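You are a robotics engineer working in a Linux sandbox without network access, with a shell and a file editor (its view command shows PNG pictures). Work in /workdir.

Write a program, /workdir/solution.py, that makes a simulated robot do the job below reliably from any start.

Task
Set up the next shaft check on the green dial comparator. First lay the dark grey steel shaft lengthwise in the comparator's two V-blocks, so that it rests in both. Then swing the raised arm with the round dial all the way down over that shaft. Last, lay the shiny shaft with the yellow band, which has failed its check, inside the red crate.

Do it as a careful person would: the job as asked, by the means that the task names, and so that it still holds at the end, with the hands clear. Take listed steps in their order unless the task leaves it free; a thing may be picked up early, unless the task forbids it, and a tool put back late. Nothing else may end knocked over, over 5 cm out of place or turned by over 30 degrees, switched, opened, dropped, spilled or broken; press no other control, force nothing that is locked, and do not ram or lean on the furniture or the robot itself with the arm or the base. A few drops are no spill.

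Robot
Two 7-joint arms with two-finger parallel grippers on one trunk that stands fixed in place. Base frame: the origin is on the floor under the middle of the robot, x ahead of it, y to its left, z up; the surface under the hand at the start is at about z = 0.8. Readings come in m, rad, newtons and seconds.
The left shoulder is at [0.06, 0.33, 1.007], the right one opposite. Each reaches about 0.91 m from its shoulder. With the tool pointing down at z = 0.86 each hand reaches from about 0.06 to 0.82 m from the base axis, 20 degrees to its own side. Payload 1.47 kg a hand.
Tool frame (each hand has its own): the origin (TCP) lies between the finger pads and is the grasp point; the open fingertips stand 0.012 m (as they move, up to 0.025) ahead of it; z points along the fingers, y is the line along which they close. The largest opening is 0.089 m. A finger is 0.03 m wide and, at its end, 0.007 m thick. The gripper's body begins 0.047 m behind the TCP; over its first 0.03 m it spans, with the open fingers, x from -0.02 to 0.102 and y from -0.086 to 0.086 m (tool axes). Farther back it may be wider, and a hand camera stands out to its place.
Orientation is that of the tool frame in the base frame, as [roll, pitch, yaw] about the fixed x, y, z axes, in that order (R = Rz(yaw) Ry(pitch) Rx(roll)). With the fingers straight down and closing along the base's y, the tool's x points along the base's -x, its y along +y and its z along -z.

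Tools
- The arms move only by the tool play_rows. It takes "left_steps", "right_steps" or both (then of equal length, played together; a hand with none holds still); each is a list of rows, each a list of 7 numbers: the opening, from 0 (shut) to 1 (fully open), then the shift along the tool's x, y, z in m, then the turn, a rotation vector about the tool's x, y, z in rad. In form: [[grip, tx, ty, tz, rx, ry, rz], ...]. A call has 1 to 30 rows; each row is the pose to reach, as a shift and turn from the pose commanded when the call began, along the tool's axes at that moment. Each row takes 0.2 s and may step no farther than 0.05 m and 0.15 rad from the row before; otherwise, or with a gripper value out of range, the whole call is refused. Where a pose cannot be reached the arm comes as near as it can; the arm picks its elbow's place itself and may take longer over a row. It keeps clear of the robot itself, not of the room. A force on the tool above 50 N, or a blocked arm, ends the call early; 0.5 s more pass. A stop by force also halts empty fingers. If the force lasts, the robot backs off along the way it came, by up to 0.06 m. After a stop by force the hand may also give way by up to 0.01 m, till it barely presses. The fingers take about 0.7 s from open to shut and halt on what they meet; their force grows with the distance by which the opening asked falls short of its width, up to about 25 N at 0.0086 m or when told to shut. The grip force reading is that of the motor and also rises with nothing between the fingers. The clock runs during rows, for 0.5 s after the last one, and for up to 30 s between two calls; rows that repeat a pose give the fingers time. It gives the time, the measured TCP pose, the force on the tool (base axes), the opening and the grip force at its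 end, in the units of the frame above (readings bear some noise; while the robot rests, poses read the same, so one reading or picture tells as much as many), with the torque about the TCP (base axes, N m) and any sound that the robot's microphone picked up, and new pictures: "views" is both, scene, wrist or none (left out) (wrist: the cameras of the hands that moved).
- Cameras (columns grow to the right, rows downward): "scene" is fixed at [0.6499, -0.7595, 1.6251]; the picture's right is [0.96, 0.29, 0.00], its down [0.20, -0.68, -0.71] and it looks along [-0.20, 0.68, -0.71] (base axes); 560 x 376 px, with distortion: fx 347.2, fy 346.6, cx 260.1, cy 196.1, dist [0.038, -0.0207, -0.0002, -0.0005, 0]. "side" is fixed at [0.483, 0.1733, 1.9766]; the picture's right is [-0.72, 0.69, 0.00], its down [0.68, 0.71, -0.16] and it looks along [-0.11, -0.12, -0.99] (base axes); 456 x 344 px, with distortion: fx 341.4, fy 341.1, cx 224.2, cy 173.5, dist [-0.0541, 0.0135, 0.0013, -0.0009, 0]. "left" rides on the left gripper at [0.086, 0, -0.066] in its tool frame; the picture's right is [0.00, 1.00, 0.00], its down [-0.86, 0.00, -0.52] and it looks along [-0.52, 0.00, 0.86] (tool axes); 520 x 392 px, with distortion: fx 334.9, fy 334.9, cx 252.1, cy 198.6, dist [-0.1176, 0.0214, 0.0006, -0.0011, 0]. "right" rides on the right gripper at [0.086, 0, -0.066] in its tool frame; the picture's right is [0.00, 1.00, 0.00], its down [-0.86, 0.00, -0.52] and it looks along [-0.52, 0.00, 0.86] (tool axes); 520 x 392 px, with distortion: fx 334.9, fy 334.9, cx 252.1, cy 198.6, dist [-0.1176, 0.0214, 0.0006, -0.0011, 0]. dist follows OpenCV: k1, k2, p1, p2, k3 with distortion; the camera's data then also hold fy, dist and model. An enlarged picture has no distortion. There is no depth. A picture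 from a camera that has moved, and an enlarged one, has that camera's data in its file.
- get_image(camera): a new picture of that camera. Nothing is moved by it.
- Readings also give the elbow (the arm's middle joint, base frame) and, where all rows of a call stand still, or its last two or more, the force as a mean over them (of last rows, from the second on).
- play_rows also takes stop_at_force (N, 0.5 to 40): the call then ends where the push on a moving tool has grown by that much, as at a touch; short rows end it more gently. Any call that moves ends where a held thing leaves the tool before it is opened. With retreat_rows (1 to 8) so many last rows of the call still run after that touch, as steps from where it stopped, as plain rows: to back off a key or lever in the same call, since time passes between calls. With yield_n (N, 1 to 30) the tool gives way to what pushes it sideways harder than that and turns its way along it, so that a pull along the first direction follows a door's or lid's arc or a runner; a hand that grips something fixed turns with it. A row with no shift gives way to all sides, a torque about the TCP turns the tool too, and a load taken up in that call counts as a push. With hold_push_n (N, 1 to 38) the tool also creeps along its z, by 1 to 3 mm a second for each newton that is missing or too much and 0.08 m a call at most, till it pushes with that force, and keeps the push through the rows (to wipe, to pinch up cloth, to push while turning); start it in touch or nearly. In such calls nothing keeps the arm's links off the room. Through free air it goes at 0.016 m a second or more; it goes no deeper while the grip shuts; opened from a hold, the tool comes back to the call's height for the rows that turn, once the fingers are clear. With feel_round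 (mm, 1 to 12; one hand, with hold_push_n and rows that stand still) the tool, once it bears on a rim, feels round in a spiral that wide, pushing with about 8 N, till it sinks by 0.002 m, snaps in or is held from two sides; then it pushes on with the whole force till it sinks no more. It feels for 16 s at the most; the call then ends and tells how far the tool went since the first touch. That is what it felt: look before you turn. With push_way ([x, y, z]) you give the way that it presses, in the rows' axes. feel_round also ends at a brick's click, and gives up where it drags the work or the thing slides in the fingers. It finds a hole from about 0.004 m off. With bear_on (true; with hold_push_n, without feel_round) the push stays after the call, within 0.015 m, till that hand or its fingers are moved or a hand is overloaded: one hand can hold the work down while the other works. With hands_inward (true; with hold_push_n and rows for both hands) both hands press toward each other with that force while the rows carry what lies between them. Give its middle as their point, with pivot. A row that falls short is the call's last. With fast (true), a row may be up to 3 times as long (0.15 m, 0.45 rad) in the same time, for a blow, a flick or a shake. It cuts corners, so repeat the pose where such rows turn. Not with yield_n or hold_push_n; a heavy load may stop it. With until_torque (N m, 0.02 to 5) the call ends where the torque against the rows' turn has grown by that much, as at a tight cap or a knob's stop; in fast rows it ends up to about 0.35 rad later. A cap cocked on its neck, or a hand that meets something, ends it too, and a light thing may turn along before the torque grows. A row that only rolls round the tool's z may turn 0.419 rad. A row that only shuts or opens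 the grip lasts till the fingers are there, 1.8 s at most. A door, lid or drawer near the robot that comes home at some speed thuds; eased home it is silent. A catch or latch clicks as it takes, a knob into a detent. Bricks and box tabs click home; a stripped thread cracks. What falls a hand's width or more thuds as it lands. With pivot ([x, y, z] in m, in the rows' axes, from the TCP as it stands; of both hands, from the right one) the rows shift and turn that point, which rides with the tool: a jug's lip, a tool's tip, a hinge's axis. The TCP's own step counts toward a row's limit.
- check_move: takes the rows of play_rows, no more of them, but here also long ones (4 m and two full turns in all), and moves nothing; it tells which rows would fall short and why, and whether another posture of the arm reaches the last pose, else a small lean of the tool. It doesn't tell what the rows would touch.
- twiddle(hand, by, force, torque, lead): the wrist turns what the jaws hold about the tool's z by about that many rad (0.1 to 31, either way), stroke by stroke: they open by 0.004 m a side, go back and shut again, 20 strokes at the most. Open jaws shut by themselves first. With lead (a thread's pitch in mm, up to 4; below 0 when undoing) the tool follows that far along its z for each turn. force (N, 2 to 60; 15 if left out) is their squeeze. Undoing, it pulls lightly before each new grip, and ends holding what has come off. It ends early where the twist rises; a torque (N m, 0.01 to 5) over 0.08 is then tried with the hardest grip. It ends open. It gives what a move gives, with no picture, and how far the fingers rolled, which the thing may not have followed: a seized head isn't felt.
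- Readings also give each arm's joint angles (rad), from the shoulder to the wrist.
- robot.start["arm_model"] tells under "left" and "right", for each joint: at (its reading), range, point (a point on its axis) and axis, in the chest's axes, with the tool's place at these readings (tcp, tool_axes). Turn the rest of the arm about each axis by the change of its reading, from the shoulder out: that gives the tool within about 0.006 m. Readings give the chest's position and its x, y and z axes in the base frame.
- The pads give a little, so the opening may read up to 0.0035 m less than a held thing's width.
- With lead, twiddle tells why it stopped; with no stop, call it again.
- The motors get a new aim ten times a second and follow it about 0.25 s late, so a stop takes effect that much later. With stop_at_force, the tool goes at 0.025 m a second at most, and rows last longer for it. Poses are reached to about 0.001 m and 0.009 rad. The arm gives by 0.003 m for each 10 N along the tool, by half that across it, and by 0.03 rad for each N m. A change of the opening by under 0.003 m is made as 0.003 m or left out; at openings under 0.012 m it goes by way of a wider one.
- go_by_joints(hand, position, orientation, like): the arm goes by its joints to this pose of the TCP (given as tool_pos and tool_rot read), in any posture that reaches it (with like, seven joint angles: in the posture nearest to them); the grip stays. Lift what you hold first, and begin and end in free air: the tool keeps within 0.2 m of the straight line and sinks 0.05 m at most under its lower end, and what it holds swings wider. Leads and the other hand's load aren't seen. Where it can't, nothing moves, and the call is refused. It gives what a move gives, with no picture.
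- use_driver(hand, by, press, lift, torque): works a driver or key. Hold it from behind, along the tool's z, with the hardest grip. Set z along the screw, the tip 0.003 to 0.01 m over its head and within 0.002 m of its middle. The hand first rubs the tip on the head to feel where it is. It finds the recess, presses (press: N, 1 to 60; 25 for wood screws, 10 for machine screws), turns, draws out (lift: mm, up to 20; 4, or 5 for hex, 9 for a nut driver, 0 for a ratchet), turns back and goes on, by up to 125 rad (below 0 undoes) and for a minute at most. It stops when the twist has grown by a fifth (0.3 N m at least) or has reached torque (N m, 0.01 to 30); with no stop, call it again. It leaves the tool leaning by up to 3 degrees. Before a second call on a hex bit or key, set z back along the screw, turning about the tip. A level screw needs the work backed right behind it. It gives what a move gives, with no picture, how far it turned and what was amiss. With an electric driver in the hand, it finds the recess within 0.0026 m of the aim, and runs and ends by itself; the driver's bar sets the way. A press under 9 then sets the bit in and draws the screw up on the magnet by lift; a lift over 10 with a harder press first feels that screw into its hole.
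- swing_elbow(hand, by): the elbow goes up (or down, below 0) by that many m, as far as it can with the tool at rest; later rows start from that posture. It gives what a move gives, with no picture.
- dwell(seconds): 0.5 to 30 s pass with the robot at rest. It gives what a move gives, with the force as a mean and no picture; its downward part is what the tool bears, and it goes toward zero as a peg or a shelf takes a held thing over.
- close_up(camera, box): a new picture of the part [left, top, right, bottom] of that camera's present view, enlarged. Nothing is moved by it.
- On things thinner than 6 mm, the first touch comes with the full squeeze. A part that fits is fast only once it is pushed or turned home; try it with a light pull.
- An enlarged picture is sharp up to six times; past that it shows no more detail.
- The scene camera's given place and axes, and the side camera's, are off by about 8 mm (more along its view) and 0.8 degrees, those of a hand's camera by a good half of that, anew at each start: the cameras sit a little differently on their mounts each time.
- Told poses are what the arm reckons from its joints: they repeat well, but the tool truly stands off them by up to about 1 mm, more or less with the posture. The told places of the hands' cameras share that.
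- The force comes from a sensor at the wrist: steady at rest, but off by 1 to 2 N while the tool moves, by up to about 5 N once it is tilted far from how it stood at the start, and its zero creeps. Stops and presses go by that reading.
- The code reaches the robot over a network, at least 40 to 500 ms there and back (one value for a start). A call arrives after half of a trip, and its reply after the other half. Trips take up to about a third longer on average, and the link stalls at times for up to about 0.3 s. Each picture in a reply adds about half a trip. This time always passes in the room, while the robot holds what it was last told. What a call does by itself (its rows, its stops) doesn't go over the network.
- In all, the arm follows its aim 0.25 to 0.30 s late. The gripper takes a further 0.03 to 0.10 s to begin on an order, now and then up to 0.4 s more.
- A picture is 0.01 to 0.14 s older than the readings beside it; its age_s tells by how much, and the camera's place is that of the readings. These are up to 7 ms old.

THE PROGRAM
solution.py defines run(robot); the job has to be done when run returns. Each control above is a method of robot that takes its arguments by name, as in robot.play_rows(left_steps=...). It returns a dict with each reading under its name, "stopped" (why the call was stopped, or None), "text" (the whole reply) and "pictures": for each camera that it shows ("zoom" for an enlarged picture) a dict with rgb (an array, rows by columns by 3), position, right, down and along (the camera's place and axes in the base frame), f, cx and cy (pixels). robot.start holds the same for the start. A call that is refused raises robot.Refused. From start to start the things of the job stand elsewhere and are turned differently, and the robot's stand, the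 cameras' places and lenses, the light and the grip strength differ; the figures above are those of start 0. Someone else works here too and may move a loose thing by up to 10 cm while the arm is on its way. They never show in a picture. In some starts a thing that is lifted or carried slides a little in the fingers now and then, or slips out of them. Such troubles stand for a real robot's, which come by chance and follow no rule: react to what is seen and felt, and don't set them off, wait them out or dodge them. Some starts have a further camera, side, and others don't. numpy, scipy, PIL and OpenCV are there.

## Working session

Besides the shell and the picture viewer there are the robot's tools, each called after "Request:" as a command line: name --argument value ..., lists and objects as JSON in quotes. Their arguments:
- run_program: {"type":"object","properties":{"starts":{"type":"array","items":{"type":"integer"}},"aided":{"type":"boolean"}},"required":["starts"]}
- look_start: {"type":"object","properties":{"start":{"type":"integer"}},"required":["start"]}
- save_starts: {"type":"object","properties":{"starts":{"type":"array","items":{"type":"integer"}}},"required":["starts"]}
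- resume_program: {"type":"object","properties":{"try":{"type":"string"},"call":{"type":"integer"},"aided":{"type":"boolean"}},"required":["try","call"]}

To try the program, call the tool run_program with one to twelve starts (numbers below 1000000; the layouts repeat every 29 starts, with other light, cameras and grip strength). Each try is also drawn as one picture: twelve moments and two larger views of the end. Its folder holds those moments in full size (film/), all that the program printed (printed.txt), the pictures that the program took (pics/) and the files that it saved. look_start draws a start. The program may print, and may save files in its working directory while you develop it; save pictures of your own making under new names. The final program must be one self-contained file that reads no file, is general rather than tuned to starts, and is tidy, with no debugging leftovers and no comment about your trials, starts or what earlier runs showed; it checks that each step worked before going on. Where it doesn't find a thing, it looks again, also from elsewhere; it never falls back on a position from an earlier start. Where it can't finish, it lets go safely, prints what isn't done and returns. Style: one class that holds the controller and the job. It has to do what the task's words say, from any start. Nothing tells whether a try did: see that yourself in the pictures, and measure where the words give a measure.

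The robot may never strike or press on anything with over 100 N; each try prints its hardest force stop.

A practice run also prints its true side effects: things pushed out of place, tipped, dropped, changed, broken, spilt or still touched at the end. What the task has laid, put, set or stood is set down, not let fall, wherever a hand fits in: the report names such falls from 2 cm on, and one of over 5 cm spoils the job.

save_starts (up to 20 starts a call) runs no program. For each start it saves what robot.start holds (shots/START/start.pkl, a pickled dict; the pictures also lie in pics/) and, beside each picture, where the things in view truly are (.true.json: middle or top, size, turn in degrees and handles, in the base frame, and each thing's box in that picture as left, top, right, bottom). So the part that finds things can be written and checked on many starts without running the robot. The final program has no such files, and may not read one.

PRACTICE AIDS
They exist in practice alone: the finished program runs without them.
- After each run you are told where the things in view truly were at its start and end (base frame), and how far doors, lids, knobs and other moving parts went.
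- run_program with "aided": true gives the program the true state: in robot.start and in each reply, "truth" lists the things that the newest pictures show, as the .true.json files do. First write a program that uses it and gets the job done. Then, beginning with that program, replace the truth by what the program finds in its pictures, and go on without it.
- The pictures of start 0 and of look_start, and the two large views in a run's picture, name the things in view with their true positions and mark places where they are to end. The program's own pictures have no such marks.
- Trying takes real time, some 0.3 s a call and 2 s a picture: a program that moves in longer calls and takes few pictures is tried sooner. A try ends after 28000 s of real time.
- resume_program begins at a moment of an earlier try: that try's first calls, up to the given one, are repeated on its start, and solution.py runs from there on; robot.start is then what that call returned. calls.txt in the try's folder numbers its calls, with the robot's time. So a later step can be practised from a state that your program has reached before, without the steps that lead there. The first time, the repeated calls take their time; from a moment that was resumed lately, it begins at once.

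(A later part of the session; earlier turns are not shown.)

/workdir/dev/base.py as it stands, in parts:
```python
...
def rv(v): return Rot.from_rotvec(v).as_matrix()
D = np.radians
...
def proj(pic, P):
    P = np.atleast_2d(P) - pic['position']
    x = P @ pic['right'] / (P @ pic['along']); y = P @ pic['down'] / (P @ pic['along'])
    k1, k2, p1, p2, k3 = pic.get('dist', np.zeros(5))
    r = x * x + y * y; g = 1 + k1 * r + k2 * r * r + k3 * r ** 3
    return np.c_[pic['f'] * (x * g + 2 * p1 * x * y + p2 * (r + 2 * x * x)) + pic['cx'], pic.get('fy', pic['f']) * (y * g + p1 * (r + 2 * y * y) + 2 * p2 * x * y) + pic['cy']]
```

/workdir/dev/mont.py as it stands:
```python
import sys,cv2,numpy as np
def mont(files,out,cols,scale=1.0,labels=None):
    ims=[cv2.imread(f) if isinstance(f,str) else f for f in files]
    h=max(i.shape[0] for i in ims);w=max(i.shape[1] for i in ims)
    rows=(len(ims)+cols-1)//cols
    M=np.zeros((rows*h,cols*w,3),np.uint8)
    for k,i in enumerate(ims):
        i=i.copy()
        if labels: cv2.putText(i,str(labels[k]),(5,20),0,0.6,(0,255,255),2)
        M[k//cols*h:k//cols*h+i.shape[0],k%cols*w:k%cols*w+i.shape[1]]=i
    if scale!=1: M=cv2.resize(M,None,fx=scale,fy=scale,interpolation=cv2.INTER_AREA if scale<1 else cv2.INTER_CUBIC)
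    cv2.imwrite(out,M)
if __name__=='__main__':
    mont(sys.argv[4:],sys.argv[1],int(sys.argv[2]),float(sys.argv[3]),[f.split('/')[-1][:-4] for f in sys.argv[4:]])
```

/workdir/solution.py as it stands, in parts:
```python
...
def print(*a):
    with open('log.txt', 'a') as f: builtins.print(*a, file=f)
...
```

Request:
run_program --starts '[2,3,6,8,10,11,12,13]' --aided true

```text
start 2: the program ran to its end; ended at 84 s after 65 calls; force stops 0; side effects: none; picture: runs/006_start2/film.png
truly, at the start (base frame, m): dark steel shaft middle [0.411, -0.179, 0.805], turned -96.0 degrees; V-blocks of the comparator top [0.575, -0.13, 0.852], turned -90.0 degrees; dial arm middle [0.666, -0.134, 0.976], turned to 75.0 degrees (shut 0.0, open 100.0); yellow-marked steel shaft middle [0.293, -0.154, 0.805], turned 109.0 degrees; red reject crate top [0.345, 0.34, 0.814], turned 117.0 degrees; dial plunger middle [0.613, -0.13, 0.975], slid to -0.0 (shut 0.0, open 0.008); 8 mm GO ring gauge middle [0.535, 0.065, 0.805], turned -103.0 degrees; 10 mm GO ring gauge middle [0.535, 0.145, 0.805], turned -78.0 degrees; reject crate middle [0.345, 0.34, 0.837], turned 117.0 degrees; lid of the gauge case middle [0.679, 0.1, 0.824], turned to -0.0 degrees (shut 0.0, open 105.0)
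truly, at the end (base frame, m): dark steel shaft middle [0.575, -0.13, 0.857], turned -90.0 degrees; V-blocks of the comparator top [0.575, -0.13, 0.852], turned -90.0 degrees; dial arm middle [0.588, -0.134, 0.925], turned to -0.0 degrees (shut 0.0, open 100.0); yellow-marked steel shaft middle [0.345, 0.338, 0.819], turned 139.0 degrees; red reject crate top [0.345, 0.34, 0.814], turned 117.0 degrees; reject crate middle [0.345, 0.34, 0.837], turned 117.0 degrees; 10 mm GO ring gauge middle [0.535, 0.145, 0.805], turned -78.0 degrees; steel shaft middle [0.647, 0.356, 0.805], turned -180.0 degrees; steel shaft middle [0.647, 0.325, 0.805], turned 180.0 degrees; steel shaft middle [0.648, 0.346, 0.805], turned -180.0 degrees; steel shaft middle [0.651, 0.294, 0.805], turned -180.0 degrees; steel shaft middle [0.659, 0.304, 0.805], turned -180.0 degrees; steel shaft middle [0.662, 0.336, 0.805], turned -180.0 degrees; red-marked steel shaft middle [0.662, 0.315, 0.805], turned -180.0 degrees; 8 mm GO ring gauge middle [0.535, 0.065, 0.805], turned -103.0 degrees; left bench drawer middle [0.393, 0.53, 0.652], slid to 0.0 (shut 0.0, open 0.34)
truly, parts that move: dial arm turns from 0 (shut) to 100 (open) degrees: 75 at the start, -0 to 75 on the way, -0 at the end; dial plunger slides from 0 (shut) to 8 (open) mm: -0 at the start, -0 to 2.5 on the way, 2.5 at the end; lid of the gauge case turns from 0 (shut) to 105 (open) degrees: -0 at the start, -0 to -0 on the way, -0 at the end; sliding jaw of the caliper slides from 0 (shut) to 130 (open) mm: 20 at the start, 20 to 20 on the way, 20 at the end; dial needle turns from 0 (shut) to 576 (open) degrees: -0.1 at the start, -0.1 to 180.4 on the way, 180.4 at the end; left bench drawer slides from 0 (shut) to 340 (open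) mm: 0 at the start, 0 to 0 on the way, 0 at the end

start 3: the program ran to its end; ended at 85 s after 65 calls; force stops 0; side effects: none; picture: runs/006_start3/film.png
truly, at the start (base frame, m): dark steel shaft middle [0.506, -0.192, 0.805], turned -71.0 degrees; V-blocks of the comparator top [0.625, -0.13, 0.852], turned -90.0 degrees; dial arm middle [0.716, -0.134, 0.976], turned to 75.0 degrees (shut 0.0, open 100.0); yellow-marked steel shaft middle [0.403, -0.203, 0.805], turned -81.0 degrees; red reject crate top [0.391, 0.205, 0.814], turned -104.0 degrees; dial plunger middle [0.663, -0.13, 0.975], slid to -0.0 (shut 0.0, open 0.008); reject crate middle [0.391, 0.205, 0.837], turned -104.0 degrees; dial needle middle [0.715, -0.13, 1.001], turned to -0.1 degrees (shut 0.0, open 576.0); 8 mm GO ring gauge middle [0.585, 0.065, 0.805], turned -103.0 degrees; 10 mm GO ring gauge middle [0.585, 0.145, 0.805], turned -78.0 degrees
truly, at the end (base frame, m): dark steel shaft middle [0.625, -0.13, 0.857], turned -90.0 degrees; V-blocks of the comparator top [0.625, -0.13, 0.852], turned -90.0 degrees; dial arm middle [0.638, -0.134, 0.925], turned to -0.0 degrees (shut 0.0, open 100.0); yellow-marked steel shaft middle [0.389, 0.204, 0.819], turned -82.0 degrees; red reject crate top [0.391, 0.205, 0.814], turned -104.0 degrees; reject crate middle [0.391, 0.205, 0.837], turned -104.0 degrees; 10 mm GO ring gauge middle [0.585, 0.145, 0.805], turned -78.0 degrees; 8 mm GO ring gauge middle [0.585, 0.065, 0.805], turned -103.0 degrees; steel shaft middle [0.701, 0.294, 0.805], turned 180.0 degrees; steel shaft middle [0.697, 0.325, 0.805], turned 180.0 degrees; steel shaft middle [0.709, 0.304, 0.805], turned 180.0 degrees; lid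 of the gauge case middle [0.729, 0.1, 0.824], turned to -0.0 degrees (shut 0.0, open 105.0); steel shaft middle [0.698, 0.345, 0.805], turned 180.0 degrees; red-marked steel shaft middle [0.712, 0.315, 0.805], turned 180.0 degrees; steel shaft middle [0.697, 0.356, 0.805], turned 180.0 degrees; steel shaft middle [0.712, 0.335, 0.805], turned 180.0 degrees
truly, parts that move: dial arm turns from 0 (shut) to 100 (open) degrees: 75 at the start, -0 to 75 on the way, -0 at the end; dial plunger slides from 0 (shut) to 8 (open) mm: -0 at the start, -0 to 2.5 on the way, 2.5 at the end; dial needle turns from 0 (shut) to 576 (open) degrees: -0.1 at the start, -0.1 to 180.4 on the way, 180.4 at the end; lid of the gauge case turns from 0 (shut) to 105 (open) degrees: -0 at the start, -0 to -0 on the way, -0 at the end; sliding jaw of the caliper slides from 0 (shut) to 130 (open) mm: 20 at the start, 20 to 20 on the way, 20 at the end

start 6: the program ran to its end; ended at 101 s after 65 calls; force stops 0; side effects: none; picture: runs/006_start6/film.png
truly, at the start (base frame, m): dark steel shaft middle [0.459, -0.303, 0.805], turned -80.0 degrees; V-blocks of the comparator top [0.575, -0.13, 0.852], turned -90.0 degrees; dial arm middle [0.666, -0.134, 0.976], turned to 75.0 degrees (shut 0.0, open 100.0); yellow-marked steel shaft middle [0.235, -0.139, 0.805], turned 83.0 degrees; red reject crate top [0.371, 0.337, 0.814], turned 106.0 degrees; dial plunger middle [0.613, -0.13, 0.975], slid to -0.0 (shut 0.0, open 0.008); 8 mm GO ring gauge middle [0.535, 0.065, 0.805], turned -103.0 degrees; 10 mm GO ring gauge middle [0.535, 0.145, 0.805], turned -78.0 degrees; reject crate middle [0.371, 0.337, 0.837], turned 106.0 degrees; lid of the gauge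 case middle [0.679, 0.1, 0.824], turned to -0.0 degrees (shut 0.0, open 105.0); wooden gauge case middle [0.68, 0.1, 0.81], turned -90.0 degrees
truly, at the end (base frame, m): dark steel shaft middle [0.575, -0.13, 0.857], turned -90.0 degrees; V-blocks of the comparator top [0.575, -0.13, 0.852], turned -90.0 degrees; dial arm middle [0.588, -0.134, 0.925], turned to -0.0 degrees (shut 0.0, open 100.0); yellow-marked steel shaft middle [0.371, 0.337, 0.819], turned 128.0 degrees; red reject crate top [0.371, 0.337, 0.814], turned 106.0 degrees; reject crate middle [0.371, 0.337, 0.837], turned 106.0 degrees; 10 mm GO ring gauge middle [0.535, 0.145, 0.805], turned -78.0 degrees; steel shaft middle [0.647, 0.325, 0.805], turned 180.0 degrees; steel shaft middle [0.647, 0.356, 0.805], turned -180.0 degrees; steel shaft middle [0.648, 0.346, 0.805], turned -180.0 degrees; steel shaft middle [0.651, 0.294, 0.805], turned -180.0 degrees; steel shaft middle [0.659, 0.304, 0.805], turned -180.0 degrees; steel shaft middle [0.662, 0.336, 0.805], turned -180.0 degrees; red-marked steel shaft middle [0.662, 0.315, 0.805], turned -180.0 degrees; 8 mm GO ring gauge middle [0.535, 0.065, 0.805], turned -103.0 degrees; left bench drawer middle [0.393, 0.53, 0.652], slid to 0.0 (shut 0.0, open 0.34)
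truly, parts that move: dial arm turns from 0 (shut) to 100 (open) degrees: 75 at the start, -0 to 75.1 on the way, -0 at the end; dial plunger slides from 0 (shut) to 8 (open) mm: -0 at the start, -0 to 2.5 on the way, 2.5 at the end; lid of the gauge case turns from 0 (shut) to 105 (open) degrees: -0 at the start, -0 to -0 on the way, -0 at the end; sliding jaw of the caliper slides from 0 (shut) to 130 (open) mm: 20 at the start, 20 to 20 on the way, 20 at the end; dial needle turns from 0 (shut) to 576 (open) degrees: -0.1 at the start, -0.1 to 180.4 on the way, 180.4 at the end; left bench drawer slides from 0 (shut) to 340 (open) mm: 0 at the start, 0 to 0 on the way, 0 at the end

start 8: the program ran to its end; ended at 104 s after 66 calls; force stops 0; side effects: none; picture: runs/006_start8/film.png
truly, at the start (base frame, m): dark steel shaft middle [0.455, -0.162, 0.805], turned 179.0 degrees; V-blocks of the comparator top [0.625, -0.13, 0.852], turned -90.0 degrees; dial arm middle [0.716, -0.134, 0.976], turned to 75.0 degrees (shut 0.0, open 100.0); yellow-marked steel shaft middle [0.289, -0.231, 0.805], turned 86.0 degrees; red reject crate top [0.431, 0.201, 0.814], turned 86.0 degrees; reject crate middle [0.431, 0.201, 0.837], turned 86.0 degrees; 8 mm GO ring gauge middle [0.585, 0.065, 0.805], turned -103.0 degrees; dial plunger middle [0.663, -0.13, 0.975], slid to -0.0 (shut 0.0, open 0.008); 10 mm GO ring gauge middle [0.585, 0.145, 0.805], turned -78.0 degrees; lid of the gauge case middle [0.729, 0.1, 0.824], turned to -0.0 degrees (shut 0.0, open 105.0); wooden gauge case middle [0.73, 0.1, 0.81], turned -90.0 degrees
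truly, at the end (base frame, m): dark steel shaft middle [0.625, -0.129, 0.857], turned 90.0 degrees; V-blocks of the comparator top [0.625, -0.13, 0.852], turned -90.0 degrees; dial arm middle [0.638, -0.134, 0.925], turned to -0.0 degrees (shut 0.0, open 100.0); yellow-marked steel shaft middle [0.431, 0.2, 0.819], turned 108.0 degrees; red reject crate top [0.431, 0.201, 0.814], turned 85.0 degrees; reject crate middle [0.431, 0.201, 0.837], turned 85.0 degrees; 10 mm GO ring gauge middle [0.585, 0.145, 0.805], turned -78.0 degrees; 8 mm GO ring gauge middle [0.585, 0.065, 0.805], turned -103.0 degrees; steel shaft middle [0.701, 0.294, 0.805], turned -180.0 degrees; steel shaft middle [0.697, 0.325, 0.805], turned 180.0 degrees; lid of the gauge case middle [0.729, 0.1, 0.824], turned to -0.0 degrees (shut 0.0, open 105.0); steel shaft middle [0.709, 0.304, 0.805], turned -180.0 degrees; red-marked steel shaft middle [0.712, 0.315, 0.805], turned -180.0 degrees; steel shaft middle [0.698, 0.346, 0.805], turned -180.0 degrees; steel shaft middle [0.697, 0.356, 0.805], turned -180.0 degrees; wooden gauge case middle [0.73, 0.1, 0.81], turned -90.0 degrees
truly, parts that move: dial arm turns from 0 (shut) to 100 (open) degrees: 75 at the start, -0 to 75 on the way, -0 at the end; dial plunger slides from 0 (shut) to 8 (open) mm: -0 at the start, -0 to 2.5 on the way, 2.5 at the end; lid of the gauge case turns from 0 (shut) to 105 (open) degrees: -0 at the start, -0 to -0 on the way, -0 at the end; sliding jaw of the caliper slides from 0 (shut) to 130 (open) mm: 20 at the start, 20 to 20 on the way, 20 at the end; dial needle turns from 0 (shut) to 576 (open) degrees: -0.1 at the start, -0.1 to 180.4 on the way, 180.4 at the end

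start 10: the program crashed; ended at 9 s after 8 calls; force stops 0; side effects: none; picture: runs/006_start10/film.png
truly, at the start (base frame, m): dark steel shaft middle [0.489, -0.182, 0.805], turned 75.0 degrees; V-blocks of the comparator top [0.575, -0.18, 0.852], turned -90.0 degrees; dial arm middle [0.666, -0.184, 0.976], turned to 75.0 degrees (shut 0.0, open 100.0); yellow-marked steel shaft middle [0.313, -0.307, 0.805], turned 107.0 degrees; red reject crate top [0.373, 0.168, 0.814], turned 84.0 degrees; reject crate middle [0.373, 0.168, 0.837], turned 84.0 degrees; 8 mm GO ring gauge middle [0.535, 0.015, 0.805], turned -103.0 degrees; 10 mm GO ring gauge middle [0.535, 0.095, 0.805], turned -78.0 degrees; dial plunger middle [0.613, -0.18, 0.975], slid to -0.0 (shut 0.0, open 0.008); dial needle middle [0.665, -0.18, 1.001], turned to -0.1 degrees (shut 0.0, open 576.0); lid of the gauge case middle [0.679, 0.05, 0.824], turned to -0.0 degrees (shut 0.0, open 105.0); wooden gauge case middle [0.68, 0.05, 0.81], turned -90.0 degrees; steel shaft middle [0.651, 0.244, 0.805], turned 180.0 degrees; steel shaft middle [0.659, 0.254, 0.805], turned 180.0 degrees
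truly, at the end (base frame, m): dark steel shaft middle [0.489, -0.182, 0.805], turned 75.0 degrees; V-blocks of the comparator top [0.575, -0.18, 0.852], turned -90.0 degrees; dial arm middle [0.666, -0.184, 0.976], turned to 75.0 degrees (shut 0.0, open 100.0); yellow-marked steel shaft middle [0.313, -0.307, 0.805], turned 107.0 degrees; red reject crate top [0.373, 0.168, 0.814], turned 84.0 degrees; dial plunger middle [0.613, -0.18, 0.975], slid to -0.0 (shut 0.0, open 0.008); 8 mm GO ring gauge middle [0.535, 0.015, 0.805], turned -103.0 degrees; lid of the gauge case middle [0.679, 0.05, 0.824], turned to -0.0 degrees (shut 0.0, open 105.0); 10 mm GO ring gauge middle [0.535, 0.095, 0.805], turned -78.0 degrees; sliding jaw of the caliper middle [0.775, -0.104, 0.805], slid to 0.02 (shut 0.0, open 0.13); vernier caliper middle [0.765, -0.148, 0.804], turned -90.0 degrees; wooden gauge case middle [0.68, 0.05, 0.81], turned -90.0 degrees; reject crate middle [0.373, 0.168, 0.837], turned 84.0 degrees
truly, parts that move: dial arm turns from 0 (shut) to 100 (open) degrees: 75 at the start, 75 to 75 on the way, 75 at the end; dial plunger slides from 0 (shut) to 8 (open) mm: -0 at the start, -0 to -0 on the way, -0 at the end; dial needle turns from 0 (shut) to 576 (open) degrees: -0.1 at the start, -0.1 to -0.1 on the way, -0.1 at the end; lid of the gauge case turns from 0 (shut) to 105 (open) degrees: -0 at the start, -0 to -0 on the way, -0 at the end; sliding jaw of the caliper slides from 0 (shut) to 130 (open) mm: 20 at the start, 20 to 20 on the way, 20 at the end
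Traceback (most recent call last):
  File "solution.py", line 109, in run
    s.pick(h, DK, D(-225))
    ~~~~~~^^^^^^^^^^^^^^^^
  File "solution.py", line 88, in pick
    s.go(h, np.r_[(c - 0.07 * u)[:2], max(1.0, s.pose(h)[0][2] - 0.1), psi, 0, 0], np.r_[(c - 0.07 * u)[:2], 0.94], grip=0.089)
    ~~~~^^^^^^^^^^^^^^^^^^^^^^^^^^^^^^^^^^^^^^^^^^^^^^^^^^^^^^^^^^^^^^^^^^^^^^^^^^^^^^^^^^^^^^^^^^^^^^^^^^^^^^^^^^^^^^^^^^^^^^^
  File "solution.py", line 68, in go
    rep = s.upd(s.r.play_rows(**{h + '_steps': [[float(x) for x in r] for r in rows]}, **kw))
                ~~~~~~~~~~~~~^^^^^^^^^^^^^^^^^^^^^^^^^^^^^^^^^^^^^^^^^^^^^^^^^^^^^^^^^^^^^^^
Refused: row 1 steps farther than a row can; nothing moved

start 11: the program ran to its end; ended at 102 s after 65 calls; force stops 0; side effects: none; picture: runs/006_start11/film.png
truly, at the start (base frame, m): dark steel shaft middle [0.361, -0.093, 0.805], turned 158.0 degrees; V-blocks of the comparator top [0.625, -0.18, 0.852], turned -90.0 degrees; dial arm middle [0.716, -0.184, 0.976], turned to 75.0 degrees (shut 0.0, open 100.0); yellow-marked steel shaft middle [0.338, -0.289, 0.805], turned -58.0 degrees; red reject crate top [0.394, 0.111, 0.814], turned 173.0 degrees; reject crate middle [0.394, 0.111, 0.837], turned 173.0 degrees; dial plunger middle [0.663, -0.18, 0.975], slid to -0.0 (shut 0.0, open 0.008)
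truly, at the end (base frame, m): dark steel shaft middle [0.625, -0.18, 0.857], turned 90.0 degrees; V-blocks of the comparator top [0.625, -0.18, 0.852], turned -90.0 degrees; dial arm middle [0.638, -0.184, 0.925], turned to -0.0 degrees (shut 0.0, open 100.0); yellow-marked steel shaft middle [0.394, 0.11, 0.819], turned 15.0 degrees; red reject crate top [0.394, 0.111, 0.814], turned 173.0 degrees; reject crate middle [0.394, 0.111, 0.837], turned 173.0 degrees; 10 mm GO ring gauge middle [0.585, 0.095, 0.805], turned -78.0 degrees; 8 mm GO ring gauge middle [0.585, 0.015, 0.805], turned -103.0 degrees; lid of the gauge case middle [0.729, 0.05, 0.824], turned to -0.0 degrees (shut 0.0, open 105.0); dial plunger middle [0.625, -0.18, 0.876], slid to 0.0025 (shut 0.0, open 0.008); steel shaft middle [0.701, 0.244, 0.805], turned 180.0 degrees; wooden gauge case middle [0.73, 0.05, 0.81], turned -90.0 degrees; steel shaft middle [0.697, 0.275, 0.805], turned 180.0 degrees; steel shaft middle [0.709, 0.254, 0.805], turned 180.0 degrees; red-marked steel shaft middle [0.712, 0.265, 0.805], turned 180.0 degrees; steel shaft middle [0.698, 0.295, 0.805], turned 180.0 degrees
truly, parts that move: dial arm turns from 0 (shut) to 100 (open) degrees: 75 at the start, -0 to 75.8 on the way, -0 at the end; dial plunger slides from 0 (shut) to 8 (open) mm: -0 at the start, -0 to 2.5 on the way, 2.5 at the end; lid of the gauge case turns from 0 (shut) to 105 (open) degrees: -0 at the start, -0 to -0 on the way, -0 at the end; sliding jaw of the caliper slides from 0 (shut) to 130 (open) mm: 20 at the start, 20 to 20 on the way, 20 at the end; dial needle turns from 0 (shut) to 576 (open) degrees: -0.1 at the start, -0.1 to 180.4 on the way, 180.4 at the end

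start 12: the program ran to its end; ended at 89 s after 66 calls; force stops 0; side effects: none; picture: runs/006_start12/film.png
truly, at the start (base frame, m): dark steel shaft middle [0.387, -0.063, 0.805], turned -65.0 degrees; V-blocks of the comparator top [0.575, -0.13, 0.852], turned -90.0 degrees; dial arm middle [0.666, -0.134, 0.976], turned to 75.0 degrees (shut 0.0, open 100.0); yellow-marked steel shaft middle [0.232, -0.144, 0.805], turned 85.0 degrees; red reject crate top [0.333, 0.233, 0.814], turned -91.0 degrees; reject crate middle [0.333, 0.233, 0.837], turned -91.0 degrees; dial plunger middle [0.613, -0.13, 0.975], slid to -0.0 (shut 0.0, open 0.008); 10 mm GO ring gauge middle [0.535, 0.145, 0.805], turned -78.0 degrees; 8 mm GO ring gauge middle [0.535, 0.065, 0.805], turned -103.0 degrees
truly, at the end (base frame, m): dark steel shaft middle [0.575, -0.13, 0.857], turned -90.0 degrees; V-blocks of the comparator top [0.575, -0.13, 0.852], turned -90.0 degrees; dial arm middle [0.588, -0.134, 0.925], turned to -0.0 degrees (shut 0.0, open 100.0); yellow-marked steel shaft middle [0.334, 0.233, 0.819], turned 111.0 degrees; red reject crate top [0.333, 0.233, 0.814], turned -91.0 degrees; reject crate middle [0.333, 0.233, 0.837], turned -91.0 degrees; 10 mm GO ring gauge middle [0.535, 0.145, 0.805], turned -78.0 degrees; 8 mm GO ring gauge middle [0.535, 0.065, 0.805], turned -103.0 degrees; steel shaft middle [0.651, 0.294, 0.805], turned -180.0 degrees; steel shaft middle [0.647, 0.325, 0.805], turned 180.0 degrees; steel shaft middle [0.659, 0.304, 0.805], turned -180.0 degrees; steel shaft middle [0.648, 0.346, 0.805], turned -180.0 degrees; steel shaft middle [0.647, 0.356, 0.805], turned -180.0 degrees; red-marked steel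 shaft middle [0.662, 0.315, 0.805], turned -180.0 degrees; steel shaft middle [0.662, 0.336, 0.805], turned -180.0 degrees; lid of the gauge case middle [0.679, 0.1, 0.824], turned to -0.0 degrees (shut 0.0, open 105.0)
truly, parts that move: dial arm turns from 0 (shut) to 100 (open) degrees: 75 at the start, -0 to 75 on the way, -0 at the end; dial plunger slides from 0 (shut) to 8 (open) mm: -0 at the start, -0 to -0 on the way, -0 at the end; lid of the gauge case turns from 0 (shut) to 105 (open) degrees: -0 at the start, -0 to -0 on the way, -0 at the end; sliding jaw of the caliper slides from 0 (shut) to 130 (open) mm: 20 at the start, 20 to 20 on the way, 20 at the end; dial needle turns from 0 (shut) to 576 (open) degrees: -0.1 at the start, -0.1 to 180.4 on the way, 180.4 at the end; left bench drawer slides from 0 (shut) to 340 (open) mm: 0 at the start, 0 to 0 on the way, 0 at the end

start 13: the program ran to its end; ended at 91 s after 65 calls; force stops 0; side effects: none; picture: runs/006_start13/film.png
truly, at the start (base frame, m): dark steel shaft middle [0.432, -0.41, 0.805], turned -37.0 degrees; V-blocks of the comparator top [0.625, -0.18, 0.852], turned -90.0 degrees; dial arm middle [0.716, -0.184, 0.976], turned to 75.0 degrees (shut 0.0, open 100.0); yellow-marked steel shaft middle [0.475, -0.142, 0.805], turned 53.0 degrees; red reject crate top [0.402, 0.192, 0.814], turned 112.0 degrees; reject crate middle [0.402, 0.192, 0.837], turned 112.0 degrees; dial plunger middle [0.663, -0.18, 0.975], slid to -0.0 (shut 0.0, open 0.008); 8 mm GO ring gauge middle [0.585, 0.015, 0.805], turned -103.0 degrees; 10 mm GO ring gauge middle [0.585, 0.095, 0.805], turned -78.0 degrees
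truly, at the end (base frame, m): dark steel shaft middle [0.625, -0.18, 0.857], turned -90.0 degrees; V-blocks of the comparator top [0.625, -0.18, 0.852], turned -90.0 degrees; dial arm middle [0.638, -0.184, 0.925], turned to -0.0 degrees (shut 0.0, open 100.0); yellow-marked steel shaft middle [0.402, 0.192, 0.819], turned 134.0 degrees; red reject crate top [0.402, 0.192, 0.814], turned 112.0 degrees; reject crate middle [0.402, 0.192, 0.837], turned 112.0 degrees; 10 mm GO ring gauge middle [0.585, 0.095, 0.805], turned -78.0 degrees; 8 mm GO ring gauge middle [0.585, 0.015, 0.805], turned -103.0 degrees; steel shaft middle [0.701, 0.244, 0.805], turned 180.0 degrees; steel shaft middle [0.697, 0.275, 0.805], turned 180.0 degrees; steel shaft middle [0.698, 0.295, 0.805], turned 180.0 degrees; steel shaft middle [0.709, 0.254, 0.805], turned 180.0 degrees; steel shaft middle [0.697, 0.306, 0.805], turned 180.0 degrees; red-marked steel shaft middle [0.712, 0.265, 0.805], turned 180.0 degrees; steel shaft middle [0.712, 0.285, 0.805], turned 180.0 degrees; lid of the gauge case middle [0.729, 0.05, 0.824], turned to -0.0 degrees (shut 0.0, open 105.0)
truly, parts that move: dial arm turns from 0 (shut) to 100 (open) degrees: 75 at the start, -0 to 75 on the way, -0 at the end; dial plunger slides from 0 (shut) to 8 (open) mm: -0 at the start, -0 to 2.5 on the way, 2.5 at the end; lid of the gauge case turns from 0 (shut) to 105 (open) degrees: -0 at the start, -0 to -0 on the way, -0 at the end; sliding jaw of the caliper slides from 0 (shut) to 130 (open) mm: 20 at the start, 20 to 20 on the way, 20 at the end; dial needle turns from 0 (shut) to 576 (open) degrees: -0.1 at the start, -0.1 to 180.4 on the way, 180.4 at the end; left bench drawer slides from 0 (shut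) to 340 (open) mm: 0 at the start, 0 to 0 on the way, 0 at the end
```

```bash
cd /workdir/dev; cut -c1-150 ../runs/006_start10/log.txt | tail -2; cat > fing.py <<'E'
from base import *
from scipy.optimize import least_squares
p=pickle.load(open('../runs/004_start0/k2.pkl','rb'))
a=np.arcsin(0.517)
Mt=np.array([[0,1,0],[-np.cos(a),0,-np.sin(a)],[-np.sin(a),0,np.cos(a)]]).T
def cam(c):
    q=dict(p);q['position']=np.array([.086,0,-.066])+Mt@c[:3];q['right'],q['down'],q['along']=(Mt@rv([0,0,c[3]])).T;return q
Lp=np.array([(22,456),(152,235),(163,232),(232,114),(290,114),(306,131),(359,295),(304,456)],float)
Rp=np.array([(1432,456),(1318,240),(1305,232),(1237,117),(1180,117),(1165,134),(1112,295),(1166,456)],float)
Lp=(Lp+[0,720]-1)/3;Rp=(Rp+[0,720]-1)/3
X0=np.array([(.016,.054,-.025),(.016,.054,-.005),(.016,.052,-.005),(.016,.052,.012),(.016,.046,.012),(.015,.0445,.011),(-.015,.0445,.011),(-.015,.0445,-.01)])
W=np.array([(1,.3,.1)]*3+[(1,.1,1)]*2+[(.3,1,.3)]*2+[(.3,1,.05)])
def res(x):
    X=x[4:].reshape(-1,3);q=cam(x[:4])
    return np.r_[(proj(q,X)-Rp).ravel(),(proj(q,X*[1,-1,1])-Lp).ravel(),((X-X0)*W*3000).ravel()]
s=least_squares(res,np.r_[np.zeros(4),X0.ravel()])
print(s.x[:4].round(4));print((s.x[4:].reshape(-1,3)*1e3).round(1));print(s.fun[:32].round(1))
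# crate ortho
def adj(p,c):
    q=dict(p);M=np.c_[p['right'],p['down'],p['along']]
    q['position']=p['position']+M@c[:3];M=M@rv([0,0,c[3]]);q['right'],q['down'],q['along']=M.T;return q
from mont import mont
ims=[]
for n in ['k1','k2','k3']:
  for z in [0.874,0.814]:
    q=adj(pickle.load(open(f'../runs/004_start0/{n}.pkl','rb')),s.x[:4])
    g=np.mgrid[-120:120:0.66667,-170:170:0.66667]/1e3;y=D(-175)
    P=np.stack([.389+g[1]*np.cos(y)-g[0]*np.sin(y),.395+g[1]*np.sin(y)+g[0]*np.cos(y),0*g[0]+z],-1)
    u=proj(q,P.reshape(-1,3)).reshape(*P.shape[:2],2).astype(np.float32)
    im=cv2.remap(np.ascontiguousarray(q['rgb'][:,:,::-1]),u,None,cv2.INTER_CUBIC)
    for a_,b_ in [(150,100),(130,80)]: cv2.rectangle(im,(int((170-a_)*1.5),int((120-b_)*1.5)),(int((170+a_)*1.5),int((120+b_)*1.5)),(255,255,0),1)
    ims.append(im)
mont(ims[0::2]+ims[1::2],'o.png',3)
E
python3 fing.py
```

```text
  r [ 0.2992 -0.2004  1.2001] e [-0.8 -0.4  0.1] 0.007 q7 2.742 F [-0.2, 0.1, 0.0] [-0.03, -0.04, 0.01] w 0.0888 0.1 t 5.0 
  r [ 0.5059 -0.1781  1.0693] e [ 0.9  1.9 -0.7] 0.007 q7 2.765 F [0.1, -0.2, 0.9] [0.02, 0.0, -0.01] w 0.0888 0.1 t 7.3 
[ 0.0023 -0.0049  0.0027 -0.0007]
[[ 16.   53.3 -25. ]
 [ 15.9  53.2  -4. ]
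 [ 16.   52.2  -3.4]
 [ 15.9  52.   11.9]
 [ 16.   45.8  12. ]
 [ 14.3  44.3  11.3]
 [-13.4  44.7  11.7]
 [-13.7  44.8  -8.2]]
[ 0.2  0.6 -0.7 -0.5 -0.4  0.4  0.4 -0.5  0.1 -0.3  0.2 -0.4  0.5  0.4
 -0.4  0.4  0.1 -0.6 -0.9  0.4 -0.4 -0.3  0.4  0.1  0.1  0.3 -0.3  0.3
  1.1  0.1  0.4 -0.1]
```

View /workdir/dev/o.png

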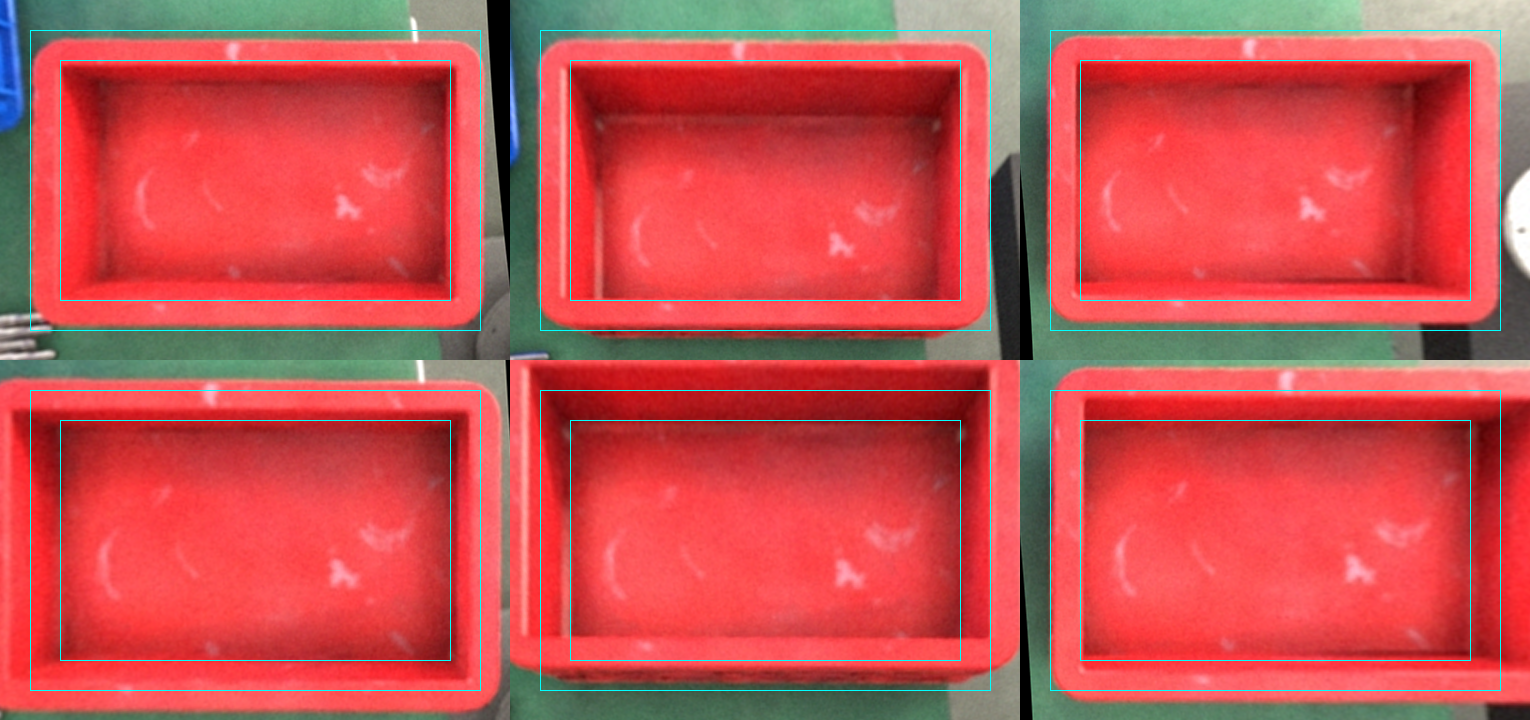

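```bash
cd /workdir/dev; cat > v.py <<'E'
import sys,pickle,glob
from mont import mont
fs=[f for a in sys.argv[3:] for f in sorted(glob.glob('/workdir/runs/'+a+'.pkl'))]
mont([pickle.load(open(f,'rb'))['rgb'][:,:,::-1] for f in fs],'/workdir/dev/o.png',int(sys.argv[1]),float(sys.argv[2]),[f.split('start')[-1][:-4] for f in fs])
E
python3 v.py 4 0.8 '006_start6/*hover' '006_start6/*low' '006_start6/*overV' '006_start6/*released' '006_start6/*prehandle' '006_start6/*closed' '006_start1[13]/*overK' '006_start8/*hover'
```

```text
(no output)
```

View /workdir/dev/o.png

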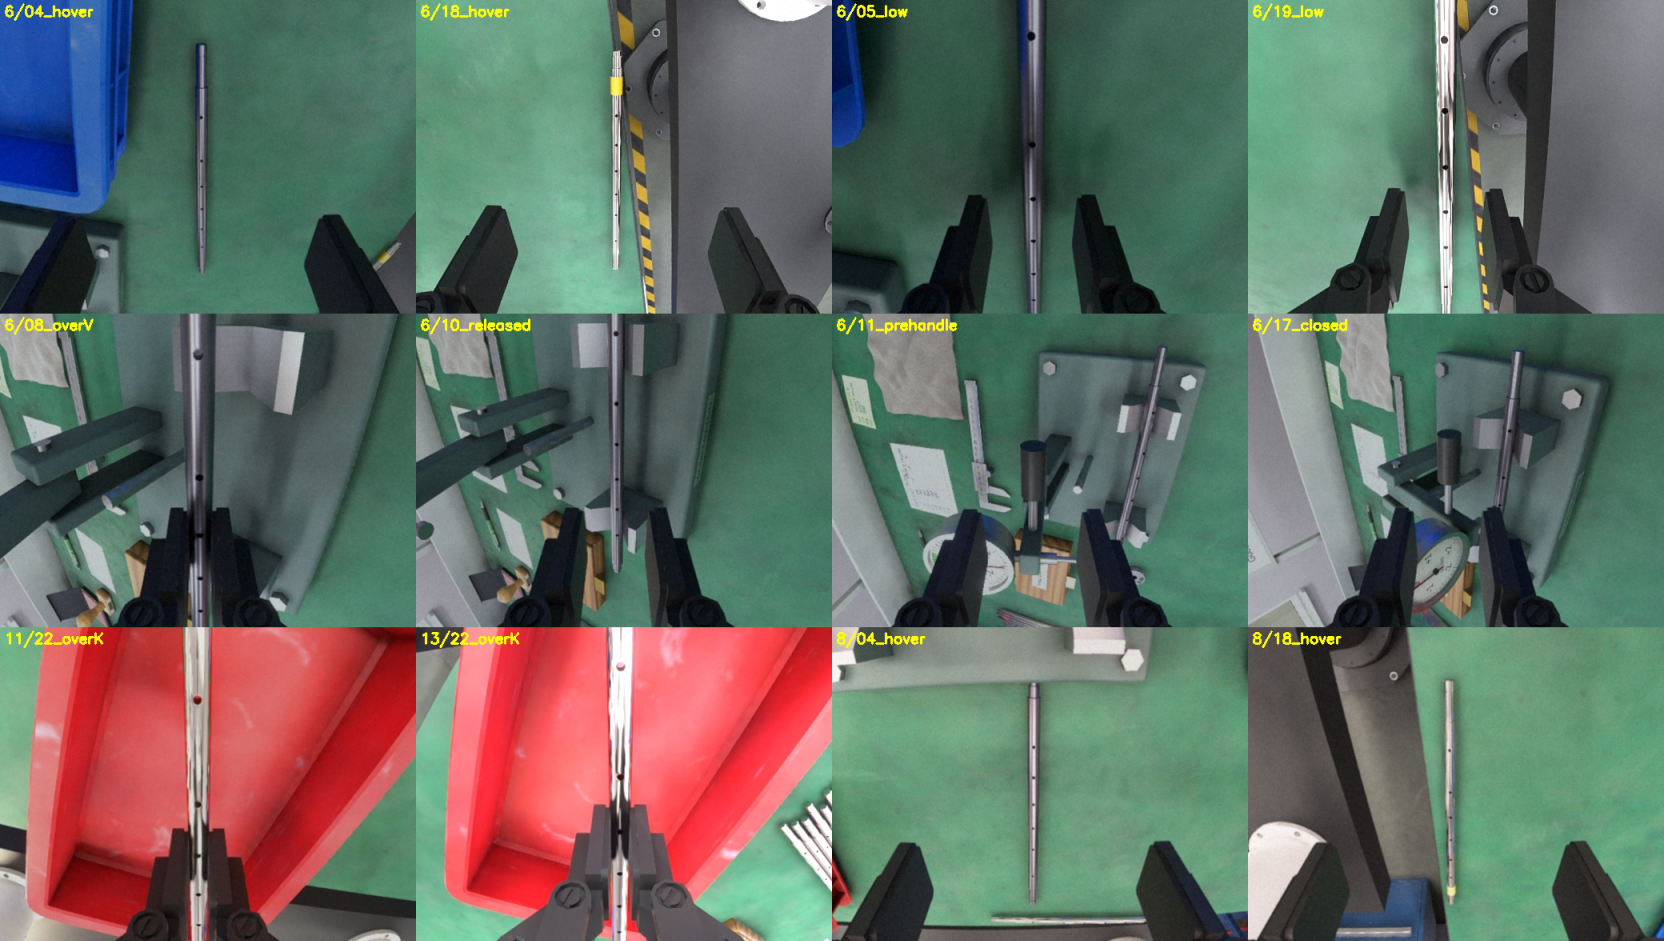

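```bash
cd /workdir/dev; cat > vis.py <<'E'
"""Sets up a shaft check: dark shaft into the V-blocks, dial arm down, failed shaft into the red crate.

Everything is found with the hand cameras, whose mounts are first calibrated on the fingers' outline.
Lengths are in metres and angles in radians. A tool pose is [x, y, z, heading, lean, pitch]: the
fingers point down, the camera faces the heading, then the tool leans about its x and pitches about its y.
"""
import cv2
import numpy as np
from scipy import ndimage, optimize
from scipy.spatial.transform import Rotation

# Robot.
HANDS = ("left", "right")
SIDE = {"left": 1, "right": -1}
OPEN = 0.089
CAMERA_PLACE = np.array([0.086, 0, -0.066])
CAMERA_AXES = np.array([[0, 1, 0], [-0.856, 0, -0.517], [-0.517, 0, 0.856]]).T
FINGER_OUTLINE = np.array([[16, 53.3, -16], [16, 53.3, -4], [16, 52.1, -3.4], [16, 52.1, 12], [16, 45.8, 12],
                           [14.3, 44.5, 11.4], [-13.6, 44.6, 11.6], [-13.6, 44.7, -4]]) / 1000

# Shafts.
SHAFT_LENGTH = 0.25
SHAFT_RADIUS = 0.005

# Comparator: origin on the bench midway between the V-blocks, x toward the hinge, y along the shaft.
PLATE = (-0.042, 0.112, 0.107, 0.024)  # front, back, half width, height
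BOLTS = [(x, y, 0.029) for x in (-0.029, 0.099) for y in (-0.093, 0.093)]
BOLT_RADIUS = 0.0063
BLOCK_SPAN = (0.051, 0.075)
BLOCK_PROFILE = ([-0.023, -0.017, 0, 0.017, 0.023], [0.067, 0.067, 0.05, 0.067, 0.067])
SEAT_HEIGHT = 0.057
HINGE = np.array([0.085, 0, 0.1])
HANDLE_ARM = 0.067
HANDLE_RADIUS = 0.008
HANDLE_SPAN = (-0.076, -0.04)

# Crate: origin on the bench under its middle, x along its length.
CRATE_RIM = (0.15, 0.095, 0.074)
CRATE_FLOOR = 0.014


# ---------------------------------------------------------------- geometry

def turn(vector):
    return Rotation.from_rotvec(vector).as_matrix()


def heading_vector(angle):
    return np.array([np.cos(angle), np.sin(angle), 0])


def placed(frame, points):
    """Base coordinates of points given in an upright frame [x, y, z, yaw]."""
    return np.asarray(points) @ turn([0, 0, frame[3]]).T + frame[:3]


def within(frame, points):
    """Coordinates in an upright frame [x, y, z, yaw] of points given in the base frame."""
    return (np.asarray(points) - frame[:3]) @ turn([0, 0, frame[3]])


def handle_place(angle, y):
    return HINGE + [-HANDLE_ARM * np.cos(angle), y, HANDLE_ARM * np.sin(angle)]


# ---------------------------------------------------------------- pictures

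def make_view(picture, mount=(0, 0, 0, 0), opening=None):
    """A picture with its camera corrected by mount (shift, roll) and a hand's own fingers masked out."""
    axes = np.column_stack([picture["right"], picture["down"], picture["along"]])
    light = np.log(picture["rgb"].astype(np.float32) + 10)
    red, green, blue = np.moveaxis(light, -1, 0)
    view = {"place": picture["position"] + axes @ mount[:3], "axes": axes @ turn([0, 0, mount[3]]),
            "focal": np.array([picture["f"], picture.get("fy", picture["f"])]),
            "centre": np.array([picture["cx"], picture["cy"]]), "dist": picture.get("dist", np.zeros(5)),
            "colour": np.dstack([red - green, blue - green, light.max(axis=2)]),
            "clear": np.ones(red.shape, np.float32)}
    if opening is not None:
        inner = opening / 2 - 0.001
        finger = np.array([(x, inner + y, z) for x in (-0.017, 0.018)
                           for y, z in ((0, 0.026), (0.01, 0.026), (0, -0.04), (0.035, -0.04))])
        for side in (1, -1):
            corners = project(tool_view(view, mount), finger * [1, side, 1])
            cv2.fillConvexPoly(view["clear"], cv2.convexHull(corners.astype(np.int32)), 0)
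    return view


def tool_view(view, mount):
    """A hand camera's view, placed in its own tool frame."""
    return dict(view, place=CAMERA_PLACE + CAMERA_AXES @ mount[:3], axes=CAMERA_AXES @ turn([0, 0, mount[3]]))


def project(view, points):
    local = (np.asarray(points) - view["place"]) @ view["axes"]
    depth = np.maximum(local[..., 2], 1e-3)
    x, y = np.clip(local[..., 0] / depth, -3, 3), np.clip(local[..., 1] / depth, -3, 3)
    k1, k2, p1, p2, k3 = view["dist"]
    r2 = np.minimum(x * x + y * y, 1.8)
    gain = 1 + r2 * (k1 + r2 * (k2 + r2 * k3))
    bent = np.stack([x * gain + 2 * p1 * x * y + p2 * (r2 + 2 * x * x),
                     y * gain + p1 * (r2 + 2 * y * y) + 2 * p2 * x * y], axis=-1)
    return bent * view["focal"] + view["centre"]


def sample(view, image, points):
    """Values of an image of this view at a (rows, columns, 3) array of points; zero outside it."""
    return cv2.remap(image, project(view, points).astype(np.float32), None, cv2.INTER_LINEAR)


def level_grid(centre, cells, cell, z):
    steps = np.arange(-cells, cells + 1) * cell
    x, y = np.meshgrid(centre[0] + steps, centre[1] + steps, indexing="ij")
    return np.dstack([x, y, np.full_like(x, z)])


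def blur(image, sigma):
    return cv2.GaussianBlur(image, (0, 0), sigma)


def ramp(value, low, high):
    return np.clip((value - low) / (high - low), 0, 1)


def calibrate_mount(views):
    """Shift and roll of a hand camera on its mount, from the outline of the fully open fingers."""
    slopes = np.mean([np.tanh(np.dstack(np.gradient(blur(view["colour"][..., 2], 1.2))[::-1]) / 0.15)
                      for view in views], axis=0)
    edge = np.concatenate([np.linspace(a, b, int(np.linalg.norm(b - a) / 0.0012) + 1, endpoint=False)
                           for a, b in zip(FINGER_OUTLINE, FINGER_OUTLINE[1:])])
    edges = np.stack([edge, edge[::-1] * [1, -1, 1]])
    along = np.gradient(project(tool_view(views[0], np.zeros(4)), edges), axis=1).reshape(-1, 2)
    outward = along[:, ::-1] * [-1, 1] / np.linalg.norm(along, axis=1, keepdims=True)

    def contrast(shifts, roll):
        points = edges.reshape(1, -1, 3) - (shifts @ CAMERA_AXES.T)[:, None]
        found = sample(tool_view(views[0], np.array([0, 0, 0, roll])), slopes, points)
        return (found * outward).sum(axis=2).mean(axis=1)

    shifts = np.mgrid[-15:16, -15:16, -15:16].reshape(3, -1).T * 0.0008
    first = np.append(shifts[np.argmax(contrast(shifts, 0))], 0)
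    simplex = first + np.vstack([np.zeros(4), np.diag([0.0005, 0.0005, 0.0005, 0.006])])
    fit = optimize.minimize(lambda mount: -contrast(mount[None, :3], mount[3])[0], first, method="Nelder-Mead",
                            options={"initial_simplex": simplex, "xatol": 2e-5})
    return fit.x, -fit.fun
E
cat > t1.py <<'E'
from vis import *
import pickle,glob,time
M=[];out={}
for s in range(40):
    st=pickle.load(open(f'../shots/{s}/start.pkl','rb'))
    for h in HANDS:
        t=time.time();m,q=calibrate_mount([make_view(st['pictures'][h])]);M.append([*m,q]);out[s,h]=m
        fs=[f for f in glob.glob(f'../runs/00[56]_start{s}/*.pkl') if any(k in f for k in('survey','comp','hover'))]
        vs=[]
        for f in fs:
            p=pickle.load(open(f,'rb'))
            if np.linalg.norm(p['position']-p['state'][h+'_tool_pos'])<.12: vs.append(make_view(p))
        if vs and s<9:
            m2,q2=calibrate_mount(vs);print(s,h,(m*1e3).round(1),round(q,2),(m2*1e3).round(1),round(q2,2),len(vs))
M=np.array(M);print(time.time()-t,(M.mean(0)*1e3).round(2),(M.std(0)*1e3).round(2),(np.abs(M).max(0)*1e3).round(1),np.sort(M[:,4])[:6])
pickle.dump(out,open('mounts.pkl','wb'))
E
python3 t1.py
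```

```text
1 left [ 6.1  0.1 -3.9  9.1] 0.9 [ 6.1  0.1 -4.   8.2] 0.81 1
1 right [-2.9  1.3 -1.3 -5.8] 0.94 [-3.   1.3 -1.3 -7.4] 0.95 4
2 left [-5.8 -6.1 -0.1  4.5] 0.77 [-5.7 -6.2 -0.2  5. ] 0.96 2
2 right [ 0.  -1.5 -5.3 -7. ] 1.0 [-0.  -1.6 -5.4 -7.4] 0.96 3
3 left [-7.1 -1.8 -0.1 -2.6] 0.71 [-7.3 -1.9  0.1 -5.1] 0.81 1
3 right [ 1.  -2.5 -0.5 -5.1] 1.04 [ 1.  -2.4 -0.7 -5.5] 0.96 4
6 left [ 2.1  0.1 -5.  -6.7] 0.89 [ 2.1  0.1 -4.9 -6.8] 0.99 2
6 right [ 1.1 -1.1  6.1  6.2] 0.95 [ 0.9 -1.3  6.2  2.7] 0.96 3
8 left [ 0.3 -4.3  3.9 -6.2] 0.91 [ 0.3 -4.4  3.9 -6.2] 1.0 1
8 right [-0.2 -1.8  3.   6.1] 0.97 [-0.3 -1.8  3.   4.9] 1.0 4
0.5275781154632568 [ 3.8000e-01 -1.9900e+00 -5.2000e-01  5.6000e-01  8.7668e+02] [  2.68   2.9    5.02   4.78 101.16] [   7.1    9.6   11.4   10.4 1042.2] [0.48231878 0.58042139 0.64884668 0.70630685 0.74492123 0.74517435]
```

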